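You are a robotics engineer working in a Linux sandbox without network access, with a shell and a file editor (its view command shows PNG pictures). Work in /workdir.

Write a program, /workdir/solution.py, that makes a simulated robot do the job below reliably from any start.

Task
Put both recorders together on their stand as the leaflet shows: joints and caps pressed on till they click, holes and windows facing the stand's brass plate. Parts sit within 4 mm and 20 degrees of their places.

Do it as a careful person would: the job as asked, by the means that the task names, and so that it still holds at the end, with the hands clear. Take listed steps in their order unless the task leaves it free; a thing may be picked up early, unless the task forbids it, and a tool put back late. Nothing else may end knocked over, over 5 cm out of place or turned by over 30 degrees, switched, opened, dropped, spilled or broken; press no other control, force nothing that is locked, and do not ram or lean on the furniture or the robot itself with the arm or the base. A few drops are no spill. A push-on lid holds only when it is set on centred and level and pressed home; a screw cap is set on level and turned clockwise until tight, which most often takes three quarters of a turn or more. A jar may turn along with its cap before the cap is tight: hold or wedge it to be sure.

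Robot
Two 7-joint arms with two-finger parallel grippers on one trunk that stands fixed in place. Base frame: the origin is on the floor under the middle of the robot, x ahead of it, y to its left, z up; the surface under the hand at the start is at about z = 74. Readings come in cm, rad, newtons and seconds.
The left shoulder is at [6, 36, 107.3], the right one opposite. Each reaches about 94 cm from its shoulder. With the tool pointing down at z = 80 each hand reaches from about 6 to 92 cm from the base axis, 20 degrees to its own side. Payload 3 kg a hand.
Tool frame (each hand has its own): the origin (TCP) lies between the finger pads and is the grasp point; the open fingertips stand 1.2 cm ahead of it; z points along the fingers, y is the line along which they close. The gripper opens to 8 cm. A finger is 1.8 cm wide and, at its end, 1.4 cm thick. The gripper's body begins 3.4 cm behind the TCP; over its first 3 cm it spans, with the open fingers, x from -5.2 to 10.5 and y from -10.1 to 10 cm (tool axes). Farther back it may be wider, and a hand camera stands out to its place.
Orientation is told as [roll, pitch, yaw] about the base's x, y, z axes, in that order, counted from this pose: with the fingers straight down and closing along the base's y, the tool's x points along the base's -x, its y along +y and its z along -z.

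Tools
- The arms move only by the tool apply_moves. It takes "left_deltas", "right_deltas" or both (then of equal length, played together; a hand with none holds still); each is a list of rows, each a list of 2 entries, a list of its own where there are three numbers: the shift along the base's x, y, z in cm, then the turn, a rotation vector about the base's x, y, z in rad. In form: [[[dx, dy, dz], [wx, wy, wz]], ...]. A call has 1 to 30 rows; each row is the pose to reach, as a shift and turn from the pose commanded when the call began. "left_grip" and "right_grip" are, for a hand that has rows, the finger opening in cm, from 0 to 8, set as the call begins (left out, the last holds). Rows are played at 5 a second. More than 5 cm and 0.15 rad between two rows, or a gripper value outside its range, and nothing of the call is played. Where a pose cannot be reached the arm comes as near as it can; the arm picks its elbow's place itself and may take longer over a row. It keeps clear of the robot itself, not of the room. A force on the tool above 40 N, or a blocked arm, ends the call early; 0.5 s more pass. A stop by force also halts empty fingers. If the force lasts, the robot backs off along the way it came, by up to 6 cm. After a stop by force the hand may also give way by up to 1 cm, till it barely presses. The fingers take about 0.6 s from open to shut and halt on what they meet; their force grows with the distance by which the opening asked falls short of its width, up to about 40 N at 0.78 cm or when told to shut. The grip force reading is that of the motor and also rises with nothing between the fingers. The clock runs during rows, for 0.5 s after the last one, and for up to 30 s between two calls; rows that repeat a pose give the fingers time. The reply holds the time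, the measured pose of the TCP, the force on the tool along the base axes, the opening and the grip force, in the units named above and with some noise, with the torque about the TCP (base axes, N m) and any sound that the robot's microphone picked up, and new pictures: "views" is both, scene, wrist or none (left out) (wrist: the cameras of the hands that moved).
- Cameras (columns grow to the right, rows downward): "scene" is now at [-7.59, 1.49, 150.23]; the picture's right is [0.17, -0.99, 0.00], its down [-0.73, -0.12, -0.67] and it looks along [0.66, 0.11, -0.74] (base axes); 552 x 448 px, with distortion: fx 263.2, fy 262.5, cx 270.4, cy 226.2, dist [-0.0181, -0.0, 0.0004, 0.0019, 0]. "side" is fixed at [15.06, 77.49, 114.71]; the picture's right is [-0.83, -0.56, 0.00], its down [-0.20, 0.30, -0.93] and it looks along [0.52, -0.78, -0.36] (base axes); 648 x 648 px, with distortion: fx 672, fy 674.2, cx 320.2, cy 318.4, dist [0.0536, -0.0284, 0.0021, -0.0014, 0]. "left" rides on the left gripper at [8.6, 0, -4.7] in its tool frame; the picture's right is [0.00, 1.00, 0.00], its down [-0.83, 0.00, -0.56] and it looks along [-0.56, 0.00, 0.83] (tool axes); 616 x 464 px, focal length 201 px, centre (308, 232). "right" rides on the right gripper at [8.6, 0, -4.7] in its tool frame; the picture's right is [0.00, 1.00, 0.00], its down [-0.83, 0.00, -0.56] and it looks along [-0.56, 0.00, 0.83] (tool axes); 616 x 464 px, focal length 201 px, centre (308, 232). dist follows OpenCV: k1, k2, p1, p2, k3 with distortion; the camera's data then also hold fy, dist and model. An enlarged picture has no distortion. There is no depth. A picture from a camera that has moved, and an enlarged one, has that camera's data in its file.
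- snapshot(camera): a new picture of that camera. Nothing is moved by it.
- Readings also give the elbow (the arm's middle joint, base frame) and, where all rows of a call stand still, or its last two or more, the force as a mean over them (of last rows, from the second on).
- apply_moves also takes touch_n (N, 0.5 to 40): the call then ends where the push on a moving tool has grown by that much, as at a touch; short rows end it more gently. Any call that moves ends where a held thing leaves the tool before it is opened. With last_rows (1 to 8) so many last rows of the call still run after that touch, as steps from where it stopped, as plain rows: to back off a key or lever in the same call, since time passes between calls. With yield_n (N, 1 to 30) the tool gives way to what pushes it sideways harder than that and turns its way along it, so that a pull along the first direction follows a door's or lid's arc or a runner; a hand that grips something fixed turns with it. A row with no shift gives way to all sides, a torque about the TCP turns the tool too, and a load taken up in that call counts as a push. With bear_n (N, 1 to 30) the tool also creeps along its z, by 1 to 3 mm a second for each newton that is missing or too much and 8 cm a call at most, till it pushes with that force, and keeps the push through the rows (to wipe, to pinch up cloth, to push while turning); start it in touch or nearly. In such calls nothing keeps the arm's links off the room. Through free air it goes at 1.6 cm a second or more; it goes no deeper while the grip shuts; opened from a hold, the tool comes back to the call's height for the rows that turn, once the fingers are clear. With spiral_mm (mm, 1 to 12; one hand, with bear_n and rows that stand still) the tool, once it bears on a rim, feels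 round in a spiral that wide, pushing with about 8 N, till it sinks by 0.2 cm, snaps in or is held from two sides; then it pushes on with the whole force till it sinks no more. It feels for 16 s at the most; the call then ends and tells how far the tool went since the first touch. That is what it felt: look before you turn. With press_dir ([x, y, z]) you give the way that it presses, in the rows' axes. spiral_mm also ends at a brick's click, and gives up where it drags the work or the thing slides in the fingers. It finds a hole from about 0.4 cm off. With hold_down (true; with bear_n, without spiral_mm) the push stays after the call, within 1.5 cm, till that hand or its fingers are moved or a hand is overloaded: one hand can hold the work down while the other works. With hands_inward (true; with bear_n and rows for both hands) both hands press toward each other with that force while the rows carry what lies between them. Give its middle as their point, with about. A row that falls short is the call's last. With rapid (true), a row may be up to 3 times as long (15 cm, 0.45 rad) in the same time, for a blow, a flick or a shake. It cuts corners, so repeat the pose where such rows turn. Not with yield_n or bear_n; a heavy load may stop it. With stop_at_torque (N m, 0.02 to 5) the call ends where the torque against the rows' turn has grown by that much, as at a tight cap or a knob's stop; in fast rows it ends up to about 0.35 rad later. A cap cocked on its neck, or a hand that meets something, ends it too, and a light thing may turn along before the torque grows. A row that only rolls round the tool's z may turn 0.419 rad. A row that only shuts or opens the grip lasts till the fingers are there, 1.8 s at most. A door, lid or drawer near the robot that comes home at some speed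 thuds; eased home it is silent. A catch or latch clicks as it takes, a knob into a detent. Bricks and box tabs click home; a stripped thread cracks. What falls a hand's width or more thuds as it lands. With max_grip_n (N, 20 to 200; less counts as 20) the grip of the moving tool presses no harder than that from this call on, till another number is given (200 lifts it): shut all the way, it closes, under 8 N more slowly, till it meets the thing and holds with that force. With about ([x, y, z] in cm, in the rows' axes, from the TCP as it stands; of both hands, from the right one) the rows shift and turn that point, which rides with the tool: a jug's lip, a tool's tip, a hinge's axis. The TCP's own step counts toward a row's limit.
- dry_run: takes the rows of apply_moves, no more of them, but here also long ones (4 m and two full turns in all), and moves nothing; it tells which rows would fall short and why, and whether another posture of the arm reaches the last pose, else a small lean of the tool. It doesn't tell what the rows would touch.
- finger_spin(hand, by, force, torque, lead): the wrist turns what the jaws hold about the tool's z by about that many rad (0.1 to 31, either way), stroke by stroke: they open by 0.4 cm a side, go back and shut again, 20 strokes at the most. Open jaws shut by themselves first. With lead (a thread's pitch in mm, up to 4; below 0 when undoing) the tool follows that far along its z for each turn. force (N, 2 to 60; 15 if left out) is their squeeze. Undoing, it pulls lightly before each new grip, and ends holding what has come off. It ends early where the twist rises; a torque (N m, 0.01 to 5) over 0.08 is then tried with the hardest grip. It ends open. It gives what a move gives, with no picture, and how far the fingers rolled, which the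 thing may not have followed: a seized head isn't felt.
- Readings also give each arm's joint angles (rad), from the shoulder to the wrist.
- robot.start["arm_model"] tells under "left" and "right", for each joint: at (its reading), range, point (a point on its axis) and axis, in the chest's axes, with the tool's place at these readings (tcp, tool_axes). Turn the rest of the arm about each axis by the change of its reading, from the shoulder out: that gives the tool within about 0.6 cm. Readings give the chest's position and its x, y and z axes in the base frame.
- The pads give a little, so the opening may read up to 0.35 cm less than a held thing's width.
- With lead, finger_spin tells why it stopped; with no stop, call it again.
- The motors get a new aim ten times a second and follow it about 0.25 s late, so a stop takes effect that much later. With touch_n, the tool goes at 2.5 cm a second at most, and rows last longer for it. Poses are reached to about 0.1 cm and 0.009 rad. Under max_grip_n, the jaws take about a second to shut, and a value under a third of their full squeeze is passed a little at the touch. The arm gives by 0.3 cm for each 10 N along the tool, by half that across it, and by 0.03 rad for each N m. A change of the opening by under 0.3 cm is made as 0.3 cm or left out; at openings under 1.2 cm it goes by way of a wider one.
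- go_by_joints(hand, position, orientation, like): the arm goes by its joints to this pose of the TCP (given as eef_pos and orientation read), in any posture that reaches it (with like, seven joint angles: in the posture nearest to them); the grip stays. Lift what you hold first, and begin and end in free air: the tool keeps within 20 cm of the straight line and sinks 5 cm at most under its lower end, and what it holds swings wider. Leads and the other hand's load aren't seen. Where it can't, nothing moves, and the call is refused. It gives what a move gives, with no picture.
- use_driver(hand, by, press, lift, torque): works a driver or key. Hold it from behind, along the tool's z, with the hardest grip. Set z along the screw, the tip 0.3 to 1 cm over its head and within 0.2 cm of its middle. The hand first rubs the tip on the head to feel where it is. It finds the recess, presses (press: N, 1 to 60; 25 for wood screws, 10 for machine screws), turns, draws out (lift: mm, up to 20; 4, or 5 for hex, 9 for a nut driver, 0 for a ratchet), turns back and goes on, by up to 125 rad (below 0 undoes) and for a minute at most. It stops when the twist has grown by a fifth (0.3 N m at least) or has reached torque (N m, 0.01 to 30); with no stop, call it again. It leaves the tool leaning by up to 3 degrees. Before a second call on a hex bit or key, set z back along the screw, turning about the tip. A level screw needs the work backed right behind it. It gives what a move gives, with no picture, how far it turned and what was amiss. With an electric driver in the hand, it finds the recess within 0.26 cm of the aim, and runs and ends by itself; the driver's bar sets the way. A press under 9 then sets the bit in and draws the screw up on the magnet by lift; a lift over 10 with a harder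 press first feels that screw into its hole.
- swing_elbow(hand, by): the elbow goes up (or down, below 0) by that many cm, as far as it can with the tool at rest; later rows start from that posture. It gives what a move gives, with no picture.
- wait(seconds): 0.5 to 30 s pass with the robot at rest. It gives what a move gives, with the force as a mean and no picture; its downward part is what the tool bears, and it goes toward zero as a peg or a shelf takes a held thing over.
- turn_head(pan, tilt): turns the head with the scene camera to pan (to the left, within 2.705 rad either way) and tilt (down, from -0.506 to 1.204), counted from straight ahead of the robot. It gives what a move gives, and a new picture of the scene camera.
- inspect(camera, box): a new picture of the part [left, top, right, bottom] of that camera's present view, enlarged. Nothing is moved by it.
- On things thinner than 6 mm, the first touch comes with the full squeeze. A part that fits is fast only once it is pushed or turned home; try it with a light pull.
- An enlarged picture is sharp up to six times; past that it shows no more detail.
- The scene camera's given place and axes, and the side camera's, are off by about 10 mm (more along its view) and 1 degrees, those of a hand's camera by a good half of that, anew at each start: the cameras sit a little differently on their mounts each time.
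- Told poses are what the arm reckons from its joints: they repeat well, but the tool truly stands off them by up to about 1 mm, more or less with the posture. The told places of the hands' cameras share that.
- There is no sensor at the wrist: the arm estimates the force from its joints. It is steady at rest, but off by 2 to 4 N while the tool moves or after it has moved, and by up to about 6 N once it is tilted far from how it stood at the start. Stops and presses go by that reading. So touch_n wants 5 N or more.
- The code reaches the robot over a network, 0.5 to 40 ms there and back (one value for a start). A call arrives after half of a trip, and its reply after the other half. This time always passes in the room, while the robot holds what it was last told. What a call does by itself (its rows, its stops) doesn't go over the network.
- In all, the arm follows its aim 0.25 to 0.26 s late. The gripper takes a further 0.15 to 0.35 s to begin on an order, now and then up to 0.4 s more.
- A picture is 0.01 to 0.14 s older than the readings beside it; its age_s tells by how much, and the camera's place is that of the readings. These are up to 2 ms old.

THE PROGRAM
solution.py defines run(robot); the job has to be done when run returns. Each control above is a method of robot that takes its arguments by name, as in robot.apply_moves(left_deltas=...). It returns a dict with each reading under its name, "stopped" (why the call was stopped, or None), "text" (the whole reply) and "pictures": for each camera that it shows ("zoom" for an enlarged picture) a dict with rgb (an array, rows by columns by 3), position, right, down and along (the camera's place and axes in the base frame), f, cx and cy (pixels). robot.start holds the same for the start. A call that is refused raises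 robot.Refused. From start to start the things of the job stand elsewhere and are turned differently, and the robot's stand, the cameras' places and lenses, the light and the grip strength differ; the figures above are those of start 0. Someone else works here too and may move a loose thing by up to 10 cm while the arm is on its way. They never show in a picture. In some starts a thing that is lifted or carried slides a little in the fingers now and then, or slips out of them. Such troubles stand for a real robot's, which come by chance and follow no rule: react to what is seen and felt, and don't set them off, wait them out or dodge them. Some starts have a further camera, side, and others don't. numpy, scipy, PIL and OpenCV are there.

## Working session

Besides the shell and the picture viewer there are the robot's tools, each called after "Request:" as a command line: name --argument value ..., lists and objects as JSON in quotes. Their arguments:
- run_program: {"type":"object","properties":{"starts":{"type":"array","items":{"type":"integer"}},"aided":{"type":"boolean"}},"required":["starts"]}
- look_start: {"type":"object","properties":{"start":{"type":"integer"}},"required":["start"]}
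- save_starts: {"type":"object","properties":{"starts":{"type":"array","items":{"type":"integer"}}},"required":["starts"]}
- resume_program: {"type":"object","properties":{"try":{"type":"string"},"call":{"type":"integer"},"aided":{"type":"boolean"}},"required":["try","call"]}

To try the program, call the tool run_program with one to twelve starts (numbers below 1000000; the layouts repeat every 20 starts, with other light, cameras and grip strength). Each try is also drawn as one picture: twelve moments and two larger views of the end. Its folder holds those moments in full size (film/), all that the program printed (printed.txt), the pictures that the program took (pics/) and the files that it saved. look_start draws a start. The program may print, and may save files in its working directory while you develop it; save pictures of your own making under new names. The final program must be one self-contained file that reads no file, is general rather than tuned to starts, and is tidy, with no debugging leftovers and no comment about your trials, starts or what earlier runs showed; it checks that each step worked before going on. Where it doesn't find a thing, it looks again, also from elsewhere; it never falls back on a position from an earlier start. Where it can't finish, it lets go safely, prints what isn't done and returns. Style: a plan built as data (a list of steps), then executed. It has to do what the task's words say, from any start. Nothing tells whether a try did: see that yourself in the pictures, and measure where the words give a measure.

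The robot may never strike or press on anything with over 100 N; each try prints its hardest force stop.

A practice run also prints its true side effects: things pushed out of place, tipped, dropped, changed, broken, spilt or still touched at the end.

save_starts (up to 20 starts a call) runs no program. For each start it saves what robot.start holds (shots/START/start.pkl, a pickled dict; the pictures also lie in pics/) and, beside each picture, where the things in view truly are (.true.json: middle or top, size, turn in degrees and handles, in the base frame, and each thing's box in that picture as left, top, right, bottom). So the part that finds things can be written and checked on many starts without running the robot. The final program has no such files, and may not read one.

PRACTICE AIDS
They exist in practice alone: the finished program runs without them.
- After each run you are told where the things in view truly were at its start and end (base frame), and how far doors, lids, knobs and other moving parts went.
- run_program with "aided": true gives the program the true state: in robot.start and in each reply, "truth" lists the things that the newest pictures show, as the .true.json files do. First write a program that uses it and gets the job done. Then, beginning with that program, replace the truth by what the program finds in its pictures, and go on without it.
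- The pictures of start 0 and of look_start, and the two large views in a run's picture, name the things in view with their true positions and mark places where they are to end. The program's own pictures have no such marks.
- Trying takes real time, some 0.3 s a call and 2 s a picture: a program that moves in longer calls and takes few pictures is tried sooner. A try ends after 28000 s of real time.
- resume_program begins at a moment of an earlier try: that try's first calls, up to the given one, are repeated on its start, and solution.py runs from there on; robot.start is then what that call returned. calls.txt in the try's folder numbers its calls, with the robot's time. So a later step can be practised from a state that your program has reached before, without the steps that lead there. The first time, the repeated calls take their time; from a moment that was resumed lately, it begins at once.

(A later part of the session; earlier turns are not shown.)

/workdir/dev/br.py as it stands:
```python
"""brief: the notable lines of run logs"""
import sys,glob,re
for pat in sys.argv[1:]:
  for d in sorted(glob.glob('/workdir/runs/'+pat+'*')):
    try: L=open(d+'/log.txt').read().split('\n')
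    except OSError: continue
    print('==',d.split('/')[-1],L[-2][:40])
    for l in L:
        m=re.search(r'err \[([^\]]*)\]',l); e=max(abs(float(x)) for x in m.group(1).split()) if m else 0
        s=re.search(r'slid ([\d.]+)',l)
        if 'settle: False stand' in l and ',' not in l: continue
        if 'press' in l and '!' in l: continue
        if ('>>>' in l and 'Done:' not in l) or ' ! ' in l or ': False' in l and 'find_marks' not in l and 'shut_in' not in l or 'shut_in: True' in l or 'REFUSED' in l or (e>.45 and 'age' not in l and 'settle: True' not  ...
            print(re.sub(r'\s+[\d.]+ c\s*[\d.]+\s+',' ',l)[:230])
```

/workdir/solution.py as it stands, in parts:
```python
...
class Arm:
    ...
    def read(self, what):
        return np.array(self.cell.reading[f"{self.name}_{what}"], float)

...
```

Request:
run_program --starts '[280,281,282,283,284,285,286,287,288,289,290,291]' --aided true

```text
start 280: the program ran to its end; ended at 585 s after 436 calls; force stops 0; side effects: none; picture: runs/029_start280/film.png
truly, at the start (base frame, cm): recorder stand middle [56.7, 8.6, 76.9], turned -55.0 degrees; cream body joint middle [63.3, -22.5, 76.4], turned -89.0 degrees; brown foot joint middle [52.1, 27.3, 77.5], turned -106.0 degrees; cream head joint middle [67.1, -11.4, 76.4], turned -89.0 degrees; cream mouthpiece cap middle [73.1, -7.1, 75.7], turned 98.0 degrees; brown body joint middle [63.4, 38.9, 76.6], turned -94.0 degrees; brown head joint middle [67.5, 29.7, 76.7], turned -93.0 degrees; brown mouthpiece cap middle [56.6, -7.1, 76.0], turned 46.0 degrees; sopranino parts board middle [63.3, -16.5, 75.2], turned -89.0 degrees; descant parts board middle [63.4, 34.4, 75.3], turned -94.0 degrees; recorder leaflet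 middle [92.3, 7.3, 87.3], turned -83.0 degrees; blue paint bottle middle [98.0, 38.1, 81.8], turned -68.0 degrees; orange jotter middle [91.5, -46.5, 75.8], turned -95.0 degrees; yellow paint bottle middle [96.8, 46.3, 81.8], turned -82.0 degrees; black jotter middle [91.5, -46.5, 74.6], turned -87.0 degrees
truly, at the end (base frame, cm): recorder stand middle [56.7, 8.6, 76.9], turned -55.0 degrees; cream body joint middle [60.2, 5.0, 85.0], turned -55.0 degrees; brown foot joint middle [54.4, 13.1, 79.5], turned -54.0 degrees; cream head joint middle [60.2, 5.0, 96.6], turned -57.0 degrees; cream mouthpiece cap middle [60.2, 5.0, 100.2], turned -174.0 degrees; brown body joint middle [54.5, 13.0, 90.1], turned -54.0 degrees; brown head joint middle [54.5, 12.9, 103.2], turned -53.0 degrees; brown mouthpiece cap middle [54.5, 12.9, 108.0], turned -11.0 degrees; closet door middle [32.7, -61.6, 105.6], slid to 88.0 (shut 0.0, open 88.0); descant parts board middle [63.4, 34.5, 75.3], turned -94.0 degrees
truly, parts that move: closet door slides from 0 (shut) to 880 (open) mm: 880 at the start, 880 to 880 on the way, 880 at the end
Done: lay ready (cream cap).
Done: lay ready (brown foot).
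Done: lay ready (brown cap).
Done: put on (cream body).
Done: face plate (cream body).
Done: put on (cream head).
Done: put on (cream cap).
Done: put on (brown foot).
Done: face plate (brown foot).
Done: put on (brown body).
Done: face plate (brown body).
Done: put on (brown head).
Done: put on (brown cap).
Done: face plate (cream body).
Done: face plate (brown body).

start 281: the program ran to its end; ended at 752 s after 548 calls; force stops 0; side effects: none; picture: runs/029_start281/film.png
truly, at the start (base frame, cm): recorder stand middle [71.3, 5.0, 76.9], turned 33.0 degrees; cream body joint middle [76.2, -26.0, 76.4], turned -72.0 degrees; brown foot joint middle [71.4, 37.1, 77.5], turned -19.0 degrees; cream head joint middle [76.7, -14.3, 76.4], turned -72.0 degrees; cream mouthpiece cap middle [73.5, -7.4, 75.1], turned 79.0 degrees; brown body joint middle [74.2, 32.6, 76.6], turned -90.0 degrees; brown head joint middle [78.9, 23.6, 76.7], turned -90.0 degrees; brown mouthpiece cap middle [77.6, -8.1, 75.8], turned -171.0 degrees; sopranino parts board middle [74.5, -20.3, 75.2], turned -72.0 degrees; recorder leaflet middle [100.1, -3.0, 87.3], turned -90.0 degrees
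truly, at the end (base frame, cm): recorder stand middle [71.3, 5.0, 76.9], turned 33.0 degrees; cream body joint middle [75.1, 8.3, 85.0], turned 33.0 degrees; brown foot joint middle [66.7, 2.9, 79.5], turned 32.0 degrees; cream head joint middle [75.1, 8.3, 96.6], turned 29.0 degrees; cream mouthpiece cap middle [75.1, 8.3, 100.2], turned -69.0 degrees; brown body joint middle [66.7, 2.9, 90.1], turned 33.0 degrees; brown head joint middle [66.6, 2.9, 103.2], turned 33.0 degrees; brown mouthpiece cap middle [66.6, 2.9, 108.0], turned -18.0 degrees; closet door middle [42.7, -66.6, 105.6], slid to 88.0 (shut 0.0, open 88.0)
truly, parts that move: closet door slides from 0 (shut) to 880 (open) mm: 880 at the start, 880 to 880 on the way, 880 at the end
Done: lay ready (cream cap).
Done: lay ready (brown foot).
Done: lay ready (brown cap).
Done: put on (cream body).
Done: face plate (cream body).
Done: put on (cream head).
Done: put on (cream cap).
Done: put on (brown foot).
Done: face plate (brown foot).
Done: put on (brown body).
Done: face plate (brown body).
Done: put on (brown head).
Done: put on (brown cap).
Done: face plate (cream body).
Done: face plate (brown body).

start 282: the program ran to its end; ended at 635 s after 485 calls; force stops 0; side effects: none; picture: runs/029_start282/film.png
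truly, at the start (base frame, cm): recorder stand middle [75.6, 2.2, 76.9], turned -16.0 degrees; cream body joint middle [75.3, -33.0, 76.4], turned -85.0 degrees; brown foot joint middle [69.9, 17.8, 77.5], turned -132.0 degrees; cream head joint middle [78.3, -21.7, 76.4], turned -85.0 degrees; cream mouthpiece cap middle [79.2, -16.3, 75.5], turned -18.0 degrees; brown body joint middle [78.8, 29.5, 76.6], turned -96.0 degrees; brown head joint middle [82.4, 20.0, 76.7], turned -96.0 degrees; brown mouthpiece cap middle [65.1, -25.8, 76.0], turned 100.0 degrees; sopranino parts board middle [74.8, -27.1, 75.2], turned -85.0 degrees; descant parts board middle [78.6, 24.9, 75.3], turned -96.0 degrees
truly, at the end (base frame, cm): recorder stand middle [75.6, 2.2, 76.9], turned -16.0 degrees; cream body joint middle [80.7, 1.6, 85.0], turned -17.0 degrees; brown foot joint middle [71.1, 4.4, 79.5], turned -18.0 degrees; cream head joint middle [80.6, 1.6, 96.7], turned -16.0 degrees; cream mouthpiece cap middle [80.6, 1.6, 100.2], turned -178.0 degrees; brown body joint middle [71.1, 4.4, 90.1], turned -17.0 degrees; brown head joint middle [71.1, 4.4, 103.2], turned -19.0 degrees; brown mouthpiece cap middle [71.0, 4.4, 108.0], turned 161.0 degrees; closet door middle [42.7, -71.6, 105.6], slid to 88.0 (shut 0.0, open 88.0)
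truly, parts that move: closet door slides from 0 (shut) to 880 (open) mm: 880 at the start, 880 to 880 on the way, 880 at the end
Done: lay ready (cream cap).
Done: lay ready (brown foot).
Done: lay ready (brown cap).
Done: put on (cream body).
Done: face plate (cream body).
Done: put on (cream head).
Done: put on (cream cap).
Done: put on (brown foot).
Done: face plate (brown foot).
Done: put on (brown body).
Done: face plate (brown body).
Done: put on (brown head).
Done: put on (brown cap).
Done: face plate (cream body).
Done: face plate (brown body).

start 283: the program ran to its end; ended at 745 s after 556 calls; force stops 0; side effects: none; picture: runs/029_start283/film.png
truly, at the start (base frame, cm): recorder stand middle [59.4, 8.4, 76.9], turned 0.0 degrees; cream body joint middle [61.1, -28.1, 76.4], turned -78.0 degrees; brown foot joint middle [66.2, 16.9, 75.4], turned -15.0 degrees; cream head joint middle [62.8, -16.5, 76.4], turned -78.0 degrees; cream mouthpiece cap middle [70.0, -20.8, 75.7], turned 159.0 degrees; brown body joint middle [59.8, 36.4, 76.6], turned -102.0 degrees; brown head joint middle [62.5, 26.6, 76.7], turned -102.0 degrees; brown mouthpiece cap middle [52.8, -16.6, 76.0], turned -120.0 degrees; sopranino parts board middle [59.9, -22.2, 75.2], turned -78.0 degrees; descant parts board middle [59.2, 31.9, 75.3], turned -102.0 degrees; recorder leaflet middle [87.0, 2.3, 87.3], turned -87.0 degrees; blue paint bottle middle [93.0, 33.1, 81.8], turned -68.0 degrees; yellow paint bottle middle [91.8, 41.3, 81.8], turned -82.0 degrees
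truly, at the end (base frame, cm): recorder stand middle [59.4, 8.4, 76.9], turned 0.0 degrees; cream body joint middle [64.4, 9.2, 85.0], turned 1.0 degrees; brown foot joint middle [54.5, 9.2, 79.5], turned 1.0 degrees; cream head joint middle [64.4, 9.2, 96.6], turned 0.0 degrees; cream mouthpiece cap middle [64.4, 9.2, 100.2], turned -145.0 degrees; brown body joint middle [54.5, 9.3, 90.1], turned 2.0 degrees; brown head joint middle [54.5, 9.3, 103.2], turned 0.0 degrees; brown mouthpiece cap middle [54.5, 9.3, 107.9], turned -150.0 degrees; closet door middle [27.7, -66.6, 105.6], slid to 88.0 (shut 0.0, open 88.0); descant parts board middle [59.2, 32.0, 75.3], turned -102.0 degrees
truly, parts that move: closet door slides from 0 (shut) to 880 (open) mm: 880 at the start, 880 to 880 on the way, 880 at the end
Done: lay ready (cream cap).
Done: lay ready (brown foot).
Done: lay ready (brown cap).
Done: put on (cream body).
Done: face plate (cream body).
Done: put on (cream head).
Done: put on (cream cap).
Done: put on (brown foot).
Done: face plate (brown foot).
Done: put on (brown body).
Done: face plate (brown body).
Done: put on (brown head).
Done: put on (brown cap).
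Done: face plate (cream body).
Done: face plate (brown body).

start 284: the program ran to its end; ended at 848 s after 615 calls; force stops 0; side effects: none; picture: runs/029_start284/film.png
truly, at the start (base frame, cm): recorder stand middle [63.2, 0.8, 76.9], turned 122.0 degrees; cream body joint middle [68.1, -30.0, 76.4], turned -96.0 degrees; brown foot joint middle [60.7, 12.7, 76.9], turned -60.0 degrees; cream head joint middle [73.2, -19.5, 76.4], turned -96.0 degrees; cream mouthpiece cap middle [63.5, -16.0, 75.7], turned 76.0 degrees; brown body joint middle [68.2, 30.0, 76.6], turned -90.0 degrees; brown head joint middle [72.9, 21.0, 76.7], turned -90.0 degrees; brown mouthpiece cap middle [54.7, -25.3, 75.7], turned -82.0 degrees; descant parts board middle [68.5, 25.5, 75.3], turned -90.0 degrees; sopranino parts board middle [68.7, -24.1, 75.2], turned -96.0 degrees; recorder leaflet middle [95.8, -8.8, 87.3], turned -99.0 degrees
truly, at the end (base frame, cm): recorder stand middle [63.2, 0.8, 76.9], turned 122.0 degrees; cream body joint middle [59.8, 4.7, 85.0], turned 123.0 degrees; brown foot joint middle [65.1, -3.8, 79.5], turned 122.0 degrees; cream head joint middle [59.8, 4.6, 96.7], turned 123.0 degrees; cream mouthpiece cap middle [59.8, 4.6, 100.3], turned 162.0 degrees; brown body joint middle [65.1, -3.8, 90.1], turned 122.0 degrees; brown head joint middle [65.2, -3.8, 103.2], turned 121.0 degrees; brown mouthpiece cap middle [65.2, -3.8, 108.0], turned 25.0 degrees; closet door middle [37.7, -71.6, 105.6], slid to 88.0 (shut 0.0, open 88.0)
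truly, parts that move: closet door slides from 0 (shut) to 880 (open) mm: 880 at the start, 880 to 880 on the way, 880 at the end
Done: lay ready (cream cap).
Done: lay ready (brown foot).
Done: lay ready (brown cap).
Done: put on (cream body).
Done: face plate (cream body).
Done: put on (cream head).
Done: put on (cream cap).
Done: put on (brown foot).
Done: face plate (brown foot).
Done: put on (brown body).
Done: face plate (brown body).
Done: put on (brown head).
Done: put on (brown cap).
Done: face plate (cream body).
Done: face plate (brown body).

start 285: the program ran to its end; ended at 694 s after 531 calls; force stops 0; side effects: none; picture: runs/029_start285/film.png
truly, at the start (base frame, cm): recorder stand middle [65.1, 0.9, 76.9], turned -14.0 degrees; cream body joint middle [75.0, -31.9, 76.4], turned -99.0 degrees; brown foot joint middle [82.0, 34.0, 77.5], turned 73.0 degrees; cream head joint middle [80.8, -21.7, 76.4], turned -99.0 degrees; cream mouthpiece cap middle [82.5, -27.3, 75.7], turned 177.0 degrees; brown body joint middle [75.6, 31.7, 76.6], turned -115.0 degrees; brown head joint middle [76.0, 21.6, 76.7], turned -115.0 degrees; brown mouthpiece cap middle [76.5, -26.7, 76.0], turned -171.0 degrees; sopranino parts board middle [76.1, -26.0, 75.2], turned -99.0 degrees; descant parts board middle [73.9, 27.5, 75.3], turned -115.0 degrees
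truly, at the end (base frame, cm): recorder stand middle [65.1, 0.9, 76.9], turned -14.0 degrees; cream body joint middle [70.1, 0.5, 85.0], turned -14.0 degrees; brown foot joint middle [60.5, 2.9, 79.5], turned -13.0 degrees; cream head joint middle [70.1, 0.5, 96.6], turned -14.0 degrees; cream mouthpiece cap middle [70.1, 0.5, 100.2], turned -180.0 degrees; brown body joint middle [60.5, 2.9, 90.1], turned -13.0 degrees; brown head joint middle [60.5, 2.9, 103.2], turned -9.0 degrees; brown mouthpiece cap middle [60.5, 2.9, 107.9], turned -180.0 degrees; closet door middle [42.7, -71.6, 105.6], slid to 88.0 (shut 0.0, open 88.0)
truly, parts that move: closet door slides from 0 (shut) to 880 (open) mm: 880 at the start, 880 to 880 on the way, 880 at the end
Done: lay ready (cream cap).
Done: lay ready (brown foot).
Done: lay ready (brown cap).
Done: put on (cream body).
Done: face plate (cream body).
Done: put on (cream head).
Done: put on (cream cap).
Done: put on (brown foot).
Done: face plate (brown foot).
Done: put on (brown body).
Done: face plate (brown body).
Done: put on (brown head).
Done: put on (brown cap).
Done: face plate (cream body).
Done: face plate (brown body).

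start 286: the program ran to its end; ended at 604 s after 451 calls; force stops 0; side effects: none; picture: runs/029_start286/film.png
truly, at the start (base frame, cm): recorder stand middle [56.3, -7.1, 76.9], turned -23.0 degrees; cream body joint middle [60.2, -41.8, 76.4], turned -85.0 degrees; brown foot joint middle [47.6, 2.8, 75.4], turned 159.0 degrees; cream head joint middle [63.2, -30.5, 76.4], turned -85.0 degrees; cream mouthpiece cap middle [60.3, -21.2, 75.1], turned 83.0 degrees; brown body joint middle [58.2, 20.0, 76.6], turned -90.0 degrees; brown head joint middle [62.9, 11.0, 76.7], turned -90.0 degrees; brown mouthpiece cap middle [50.6, -33.9, 76.0], turned -24.0 degrees; descant parts board middle [58.5, 15.5, 75.3], turned -90.0 degrees; sopranino parts board middle [59.7, -35.8, 75.2], turned -85.0 degrees; blue paint bottle middle [93.0, 18.1, 81.8], turned -68.0 degrees; yellow paint bottle middle [91.8, 26.3, 81.8], turned -82.0 degrees; recorder leaflet middle [87.9, -10.2, 87.3], turned -89.0 degrees
truly, at the end (base frame, cm): recorder stand middle [56.3, -7.1, 76.9], turned -23.0 degrees; cream body joint middle [61.2, -8.4, 85.0], turned -24.0 degrees; brown foot joint middle [52.0, -4.4, 79.5], turned -21.0 degrees; cream head joint middle [61.2, -8.4, 96.7], turned -24.0 degrees; cream mouthpiece cap middle [61.2, -8.4, 100.2], turned 39.0 degrees; brown body joint middle [52.1, -4.3, 90.1], turned -20.0 degrees; brown head joint middle [52.1, -4.2, 103.3], turned -21.0 degrees; brown mouthpiece cap middle [52.1, -4.2, 108.0], turned -134.0 degrees; sopranino parts board middle [59.7, -35.8, 75.2], turned -85.0 degrees
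truly, parts that move: closet door slides from 0 (shut) to 880 (open) mm: 880 at the start, 880 to 880 on the way, 880 at the end
Done: lay ready (cream cap).
Done: lay ready (brown foot).
Done: lay ready (brown cap).
Done: put on (cream body).
Done: face plate (cream body).
Done: put on (cream head).
Done: put on (cream cap).
Done: put on (brown foot).
Done: face plate (brown foot).
Done: put on (brown body).
Done: face plate (brown body).
Done: put on (brown head).
Done: put on (brown cap).
Done: face plate (cream body).
Done: face plate (brown body).

start 287: the program ran to its end; ended at 667 s after 491 calls; force stops 0; side effects: none; picture: runs/029_start287/film.png
truly, at the start (base frame, cm): recorder stand middle [58.2, 6.7, 76.9], turned 6.0 degrees; cream body joint middle [58.3, -21.8, 76.4], turned -98.0 degrees; brown foot joint middle [55.4, 25.4, 77.5], turned 120.0 degrees; cream head joint middle [63.9, -11.5, 76.4], turned -98.0 degrees; cream mouthpiece cap middle [40.0, -22.0, 75.1], turned 7.0 degrees; brown body joint middle [62.4, 36.9, 76.6], turned -98.0 degrees; brown head joint middle [65.7, 27.4, 76.7], turned -98.0 degrees; brown mouthpiece cap middle [66.9, -16.2, 76.0], turned 76.0 degrees; sopranino parts board middle [59.2, -15.9, 75.2], turned -98.0 degrees; descant parts board middle [62.0, 32.4, 75.3], turned -98.0 degrees; blue paint bottle middle [93.0, 38.1, 81.8], turned -68.0 degrees; yellow paint bottle middle [91.8, 46.3, 81.8], turned -82.0 degrees; recorder leaflet middle [88.7, 2.1, 87.3], turned -87.0 degrees
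truly, at the end (base frame, cm): recorder stand middle [57.9, 6.7, 76.9], turned 5.0 degrees; cream body joint middle [62.8, 8.0, 85.0], turned 5.0 degrees; brown foot joint middle [52.8, 7.0, 79.5], turned 7.0 degrees; cream head joint middle [62.7, 8.0, 96.7], turned 6.0 degrees; cream mouthpiece cap middle [62.7, 8.0, 100.3], turned 19.0 degrees; brown body joint middle [52.8, 7.1, 90.1], turned 6.0 degrees; brown head joint middle [52.8, 7.1, 103.2], turned 5.0 degrees; brown mouthpiece cap middle [52.8, 7.1, 107.9], turned -174.0 degrees; closet door middle [27.7, -61.6, 105.6], slid to 88.0 (shut 0.0, open 88.0); descant parts board middle [62.0, 32.3, 75.3], turned -98.0 degrees
truly, parts that move: closet door slides from 0 (shut) to 880 (open) mm: 880 at the start, 880 to 880 on the way, 880 at the end
Done: lay ready (cream cap).
Done: lay ready (brown foot).
Done: lay ready (brown cap).
Done: put on (cream body).
Done: face plate (cream body).
Done: put on (cream head).
Done: put on (cream cap).
Done: put on (brown foot).
Done: face plate (brown foot).
Done: put on (brown body).
Done: face plate (brown body).
Done: put on (brown head).
Done: put on (brown cap).
Done: face plate (cream body).
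Done: face plate (brown body).

start 288: the program ran to its end; ended at 580 s after 446 calls; force stops 0; side effects: none; picture: runs/029_start288/film.png
truly, at the start (base frame, cm): recorder stand middle [66.9, 7.9, 76.9], turned -81.0 degrees; cream body joint middle [68.8, -25.6, 76.4], turned -86.0 degrees; brown foot joint middle [61.5, 22.0, 77.5], turned -17.0 degrees; cream head joint middle [72.1, -14.4, 76.4], turned -86.0 degrees; cream mouthpiece cap middle [65.1, -9.8, 75.5], turned 4.0 degrees; brown body joint middle [68.6, 34.2, 76.6], turned -90.0 degrees; brown head joint middle [73.2, 25.2, 76.7], turned -90.0 degrees; brown mouthpiece cap middle [57.6, -12.1, 76.0], turned 81.0 degrees; sopranino parts board middle [68.5, -19.6, 75.2], turned -86.0 degrees; descant parts board middle [68.9, 29.6, 75.3], turned -90.0 degrees; recorder leaflet middle [93.5, 4.3, 87.3], turned -96.0 degrees
truly, at the end (base frame, cm): recorder stand middle [66.9, 7.9, 76.9], turned -81.0 degrees; cream body joint middle [68.4, 3.1, 85.0], turned -82.0 degrees; brown foot joint middle [66.9, 13.0, 79.5], turned -82.0 degrees; cream head joint middle [68.4, 3.1, 96.6], turned -81.0 degrees; cream mouthpiece cap middle [68.4, 3.1, 100.2], turned 167.0 degrees; brown body joint middle [67.0, 13.0, 90.1], turned -80.0 degrees; brown head joint middle [67.0, 12.9, 103.3], turned -81.0 degrees; brown mouthpiece cap middle [67.0, 12.9, 108.0], turned -22.0 degrees; closet door middle [37.7, -66.6, 105.6], slid to 88.0 (shut 0.0, open 88.0)
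truly, parts that move: closet door slides from 0 (shut) to 880 (open) mm: 880 at the start, 880 to 880 on the way, 880 at the end
Done: lay ready (cream cap).
Done: lay ready (brown foot).
Done: lay ready (brown cap).
Done: put on (cream body).
Done: face plate (cream body).
Done: put on (cream head).
Done: put on (cream cap).
Done: put on (brown foot).
Done: face plate (brown foot).
Done: put on (brown body).
Done: face plate (brown body).
Done: put on (brown head).
Done: put on (brown cap).
Done: face plate (cream body).
Done: face plate (brown body).

start 289: the program ran to its end; ended at 625 s after 477 calls; force stops 0; side effects: none; picture: runs/029_start289/film.png
truly, at the start (base frame, cm): recorder stand middle [59.5, -1.8, 76.9], turned -19.0 degrees; cream body joint middle [65.2, -30.8, 76.4], turned -97.0 degrees; brown foot joint middle [60.5, 18.3, 77.5], turned -113.0 degrees; cream head joint middle [70.5, -20.3, 76.4], turned -97.0 degrees; cream mouthpiece cap middle [53.4, -14.7, 75.1], turned 6.0 degrees; brown body joint middle [68.7, 30.2, 76.6], turned -87.0 degrees; brown head joint middle [73.9, 21.5, 76.7], turned -87.0 degrees; brown mouthpiece cap middle [73.1, -9.2, 75.4], turned -111.0 degrees; descant parts board middle [69.3, 25.7, 75.3], turned -87.0 degrees; sopranino parts board middle [66.0, -24.8, 75.2], turned -97.0 degrees; yellow paint bottle middle [96.8, 36.3, 81.8], turned -82.0 degrees; blue paint bottle middle [98.0, 28.1, 81.8], turned -68.0 degrees
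truly, at the end (base frame, cm): recorder stand middle [59.5, -1.8, 76.9], turned -19.0 degrees; cream body joint middle [64.5, -2.6, 85.0], turned -19.0 degrees; brown foot joint middle [55.0, 0.6, 79.5], turned -17.0 degrees; cream head joint middle [64.5, -2.6, 96.6], turned -19.0 degrees; cream mouthpiece cap middle [64.5, -2.6, 100.2], turned 40.0 degrees; brown body joint middle [55.0, 0.6, 90.1], turned -18.0 degrees; brown head joint middle [55.0, 0.6, 103.2], turned -11.0 degrees; brown mouthpiece cap middle [55.0, 0.6, 107.9], turned -46.0 degrees; closet door middle [32.7, -71.6, 105.6], slid to 88.0 (shut 0.0, open 88.0)
truly, parts that move: closet door slides from 0 (shut) to 880 (open) mm: 880 at the start, 880 to 880 on the way, 880 at the end
Done: lay ready (cream cap).
Done: lay ready (brown foot).
Done: lay ready (brown cap).
Done: put on (cream body).
Done: face plate (cream body).
Done: put on (cream head).
Done: put on (cream cap).
Done: put on (brown foot).
Done: face plate (brown foot).
Done: put on (brown body).
Done: face plate (brown body).
Done: put on (brown head).
Done: put on (brown cap).
Done: face plate (cream body).
Done: face plate (brown body).

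start 290: the program ran to its end; ended at 677 s after 506 calls; force stops 0; side effects: none; picture: runs/029_start290/film.png
truly, at the start (base frame, cm): recorder stand middle [69.6, -5.0, 76.9], turned -128.0 degrees; cream body joint middle [74.4, -37.3, 76.4], turned -92.0 degrees; brown foot joint middle [72.9, 9.5, 75.4], turned 161.0 degrees; cream head joint middle [78.8, -26.5, 76.4], turned -92.0 degrees; cream mouthpiece cap middle [85.2, -21.3, 75.4], turned -154.0 degrees; brown body joint middle [75.7, 26.4, 76.6], turned -98.0 degrees; brown head joint middle [79.0, 16.8, 76.7], turned -98.0 degrees; brown mouthpiece cap middle [83.8, -31.6, 76.0], turned 44.0 degrees; descant parts board middle [75.3, 21.8, 75.3], turned -98.0 degrees; sopranino parts board middle [74.7, -31.4, 75.2], turned -92.0 degrees
truly, at the end (base frame, cm): recorder stand middle [69.6, -5.0, 76.9], turned -128.0 degrees; cream body joint middle [67.1, -9.4, 85.0], turned -128.0 degrees; brown foot joint middle [73.3, -1.6, 79.5], turned -128.0 degrees; cream head joint middle [67.1, -9.4, 96.6], turned -129.0 degrees; cream mouthpiece cap middle [67.1, -9.4, 100.2], turned -84.0 degrees; brown body joint middle [73.3, -1.6, 90.1], turned -128.0 degrees; brown head joint middle [73.3, -1.6, 103.2], turned -129.0 degrees; brown mouthpiece cap middle [73.3, -1.6, 107.9], turned -174.0 degrees; closet door middle [42.7, -76.6, 105.6], slid to 88.0 (shut 0.0, open 88.0)
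truly, parts that move: closet door slides from 0 (shut) to 880 (open) mm: 880 at the start, 880 to 880 on the way, 880 at the end
Done: lay ready (cream cap).
Done: lay ready (brown foot).
Done: lay ready (brown cap).
Done: put on (cream body).
Done: face plate (cream body).
Done: put on (cream head).
Done: put on (cream cap).
Done: put on (brown foot).
Done: face plate (brown foot).
Done: put on (brown body).
Done: face plate (brown body).
Done: put on (brown head).
Done: put on (brown cap).
Done: face plate (cream body).
Done: face plate (brown body).

start 291: the program ran to its end; ended at 625 s after 478 calls; force stops 0; side effects: none; picture: runs/029_start291/film.png
truly, at the start (base frame, cm): recorder stand middle [70.4, -3.0, 76.9], turned -40.0 degrees; cream body joint middle [68.5, -36.7, 76.4], turned -97.0 degrees; brown foot joint middle [76.1, 6.8, 75.4], turned -177.0 degrees; cream head joint middle [73.7, -26.2, 76.4], turned -97.0 degrees; cream mouthpiece cap middle [59.6, -23.4, 75.7], turned 99.0 degrees; brown body joint middle [68.9, 25.4, 76.6], turned -93.0 degrees; brown head joint middle [73.0, 16.1, 76.7], turned -93.0 degrees; brown mouthpiece cap middle [71.9, -31.6, 76.0], turned 87.0 degrees; sopranino parts board middle [69.2, -30.8, 75.2], turned -97.0 degrees; descant parts board middle [68.9, 20.8, 75.3], turned -93.0 degrees
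truly, at the end (base frame, cm): recorder stand middle [70.5, -3.0, 76.9], turned -40.0 degrees; cream body joint middle [74.8, -5.7, 85.0], turned -41.0 degrees; brown foot joint middle [67.1, 0.8, 79.5], turned -41.0 degrees; cream head joint middle [74.8, -5.6, 96.6], turned -40.0 degrees; cream mouthpiece cap middle [74.8, -5.6, 100.2], turned 110.0 degrees; brown body joint middle [67.1, 0.9, 90.1], turned -39.0 degrees; brown head joint middle [67.1, 0.9, 103.2], turned -40.0 degrees; brown mouthpiece cap middle [67.1, 0.9, 108.0], turned -161.0 degrees; closet door middle [37.7, -76.6, 105.6], slid to 88.0 (shut 0.0, open 88.0)
truly, parts that move: closet door slides from 0 (shut) to 880 (open) mm: 880 at the start, 880 to 880 on the way, 880 at the end
Done: lay ready (cream cap).
Done: lay ready (brown foot).
Done: lay ready (brown cap).
Done: put on (cream body).
Done: face plate (cream body).
Done: put on (cream head).
Done: put on (cream cap).
Done: put on (brown foot).
Done: face plate (brown foot).
Done: put on (brown body).
Done: face plate (brown body).
Done: put on (brown head).
Done: put on (brown cap).
Done: face plate (cream body).
Done: face plate (brown body).
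```

```bash
cd /workdir; ls runs/029_start287 | head -20; cd dev; python br.py 029 | grep -v "settle: False\|find_marks: False" | cut -c1-170; grep -h "look_at_marks:" ../runs/029*/log.txt | sed -E 's/err \[[^]]*\] tilt [0-9]+\/[0-9]+//g; s/^ *([0-9]+) +[0-9.]+ c *[0-9.]+ +look_at_marks:/\1/; s/(cream|brown) //g' | cut -c1-130 | paste -sd';' 
```

```text
calls.txt
film
film.png
log.txt
pics
pics.pkl
printed.txt
solution.py
== 029_start280  436  584.8 c 48.6  end rss 271
 118 ! apply_moves stopped in row 8 (right hand): the force on the tool changed by as much as was asked; the commanded pose now l
 419 ! MOVED brown mouthpiece cap [54.1, 13.0, 108.0] at 418 -> [54.5, 12.9, 108.0] 1
== 029_start281  548  751.9 c 62.0  end rss 287
 288 ! apply_moves stopped in row 5 (left hand): it sank and bears again, or is held from two sides; the commanded pose is now th
 292 press brown foot err [-0.09  0.01 -0.  ] tilt 0/0 yaw 0 off 0.04 | 2.99:-0(0.06)S 0.02:4S 0.02:3 0.02:7 0.02:11 0.02:-0
== 029_start282  484  634.5 c 52.0  end rss 275
 183 REFUSED go_by_joints go_by_joints was refused: it found no way there; nothing moved right
== 029_start283  556  744.7 c 61.1  end rss 270
  51 shut_in: True brown foot
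  64 set_down 
 294 ! apply_moves stopped in row 5 (left hand): it sank and bears again, or is held from two sides; the commanded pose is now th
 298 press brown foot err [-0.06 -0.06  0.02] tilt 0/0 yaw 33 off 0.06 | 3.04:-2(0.08)S 0.08:1S 0.07:3 0.07:8 0.06:14 0.08:-2
== 029_start284  615  848.1 c 65.2  end rss 267
== 029_start285  531  694.4 c 59.0  end rss 283
== 029_start286  451  604.0 c 48.6  end rss 257
== 029_start287  491  667.4 c 55.8  end rss 301
 254 ! apply_moves stopped in row 5 (left hand): it sank and bears again, or is held from two sides; the commanded pose is now th
 257 press brown foot err [ 0.02  0.02 -0.05] tilt 0/0 yaw -1 off 0.06 | 2.86:-0(0.03)S -0.02:7S -0.03:6 -0.03:10 -0.03:2
== 029_start288  446  580.2 c 50.1  end rss 270
 403 check_hold: slid 0.62 z2.4 t1 a-1 s0.0
== 029_start289  477  625.4 c 53.4  end rss 271
== 029_start290  506  676.5 c 56.7  end rss 259
 411 check_hold: slid 0.51 z5.4 t-1 a-10 s0.3
== 029_start291  478  625.2 c 52.3  end rss 260
 128 check_hold: slid 0.58 z4.4 t-0 a11 s0.2
 380 check_hold: slid 0.44 z5.6 t-0 a-10 s0.1
102 body SEEN -1  yaw 1;262 foot SEEN 0  yaw 1;317 foot SEEN -0  yaw 0 | body SEEN 0  yaw -0;428 body SEEN -1  yaw -0 | head SEEN -2  yaw 1;435 foot SEEN 1  yaw 0 | body SEEN 1  yaw 0 | head SEEN 0  yaw -1;104 body SEEN -60  yaw -0;126 body SEEN 0  yaw -0;302 foot SEEN -0  yaw 0;382 foot SEEN -1  yaw -0 | body SEEN 0  yaw -0;540 body SEEN -0  yaw -0 | head SEEN -4  yaw -0;545 foot SEEN -0  yaw 0 | body SEEN 0  yaw -0 | head SEEN 1  yaw 0;110 body SEEN -0  yaw -0;268 foot SEEN 1  yaw -0;349 foot SEEN 0  yaw -1 | body SEEN 0  yaw -1;478 body SEEN -1  yaw 0 | head SEEN 1  yaw 0;483 foot SEEN -2  yaw -0 | body SEEN -2  yaw -1 | head SEEN -4  yaw -2;143 body SEEN 0  yaw 0;311 foot SEEN -36  yaw -1;329 foot SEEN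 1  yaw -0;412 foot SEEN 0  yaw -1 | body SEEN 2  yaw -0;549 body SEEN 0  yaw -1 | head SEEN -1  yaw -0;554 foot SEEN 0  yaw -1 | body SEEN 1  yaw -0 | head SEEN -1  yaw -0;109 body SEEN -120  yaw -0;128 body SEEN -60  yaw -0;148 body SEEN -0  yaw -1;356 foot SEEN 45  yaw 0;377 foot SEEN -0  yaw -0;454 foot SEEN -1  yaw -1 | body SEEN -1  yaw -0;607 body SEEN -0  yaw -1 | head SEEN 0  yaw -0;612 foot SEEN -1  yaw -1 | body SEEN -1  yaw -1 | head SEEN -0  yaw 1;112 body SEEN -0  yaw -0;296 foot SEEN 15  yaw -1;316 foot SEEN -0  yaw -0;394 foot SEEN -0  yaw -0 | body SEEN 0  yaw 0;524 body SEEN -0  yaw -0 | head SEEN -1  yaw -1;529 foot SEEN 1  yaw -0 | body SEEN -1  yaw -2 | head SEEN 3  yaw -2;98 body SEEN -0  yaw 0;277 foot SEEN 0  yaw 0;339 foot SEEN -0  yaw -0 | body SEEN 0  yaw -0;445 body SEEN -0  yaw 0 | head SEEN -0  yaw 0;450 foot SEEN 3  yaw 1 | body SEEN 3  yaw 0 | head SEEN 2  yaw -1;107 body SEEN -1  yaw -1;267 foot SEEN 1  yaw -0;344 foot SEEN 1  yaw -1 | body SEEN 0  yaw -0;484 body SEEN -1  yaw -0 | head SEEN 1  yaw 1;489 foot SEEN 1  yaw -0 | body SEEN 0  yaw -0 | head SEEN -0  yaw -0;105 body SEEN -1  yaw 0;268 foot SEEN -1  yaw 0;322 foot SEEN -1  yaw 0 | body SEEN 1  yaw -0;440 body SEEN -1  yaw 0 | head SEEN 0  yaw 0;445 foot SEEN -1  yaw 0 | body SEEN 1  yaw 0 | head SEEN -0  yaw -0;104 body SEEN -0  yaw -0;253 foot SEEN -0  yaw -1;336 foot SEEN 0  yaw -0 | body SEEN -0  yaw -1;471 body SEEN -1  yaw -1 | head SEEN -0  yaw 0;476 foot SEEN 2  yaw 0 | body SEEN 0  yaw -0 | head SEEN 6  yaw -2;106 body SEEN 0  yaw -0;308 foot SEEN -74  yaw -0;326 foot SEEN 0  yaw 0;384 foot SEEN 0  yaw 0 | body SEEN 1  yaw -0;500 body SEEN 0  yaw -0 | head SEEN -1  yaw -0;505 foot SEEN -0  yaw -1 | body SEEN -0  yaw -0 | head SEEN -0  yaw 0;104 body SEEN -1  yaw 0;278 foot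 SEEN -61  yaw -0;299 foot SEEN 1  yaw 0;354 foot SEEN -0  yaw 0 | body SEEN 2  yaw 1;471 body SEEN -0  yaw 0 | head SEEN 1  yaw 0;476 foot SEEN 0  yaw 1 | body SEEN 2  yaw 1 | head SEEN 0  yaw -0
```

```bash
cd /workdir; cat src/[0-9]*.py > solution.py; python -c "
import ast;ast.parse(open('solution.py').read())"; grep -n -i "truth\|pickle\|open(\|dump\|debug\|trial\b\|start [0-9]" solution.py; wc solution.py; tail -3 runs/029_start287/calls.txt | cut -c1-200; tail -3 runs/029_start287/printed.txt
```

```text
  2159  13558 107983 solution.py
489 663.5 s inspect
490 665.6 s go_by_joints
491 667.4 s go_by_joints
Done: put on (brown cap).
Done: face plate (cream body).
Done: face plate (brown body).
```

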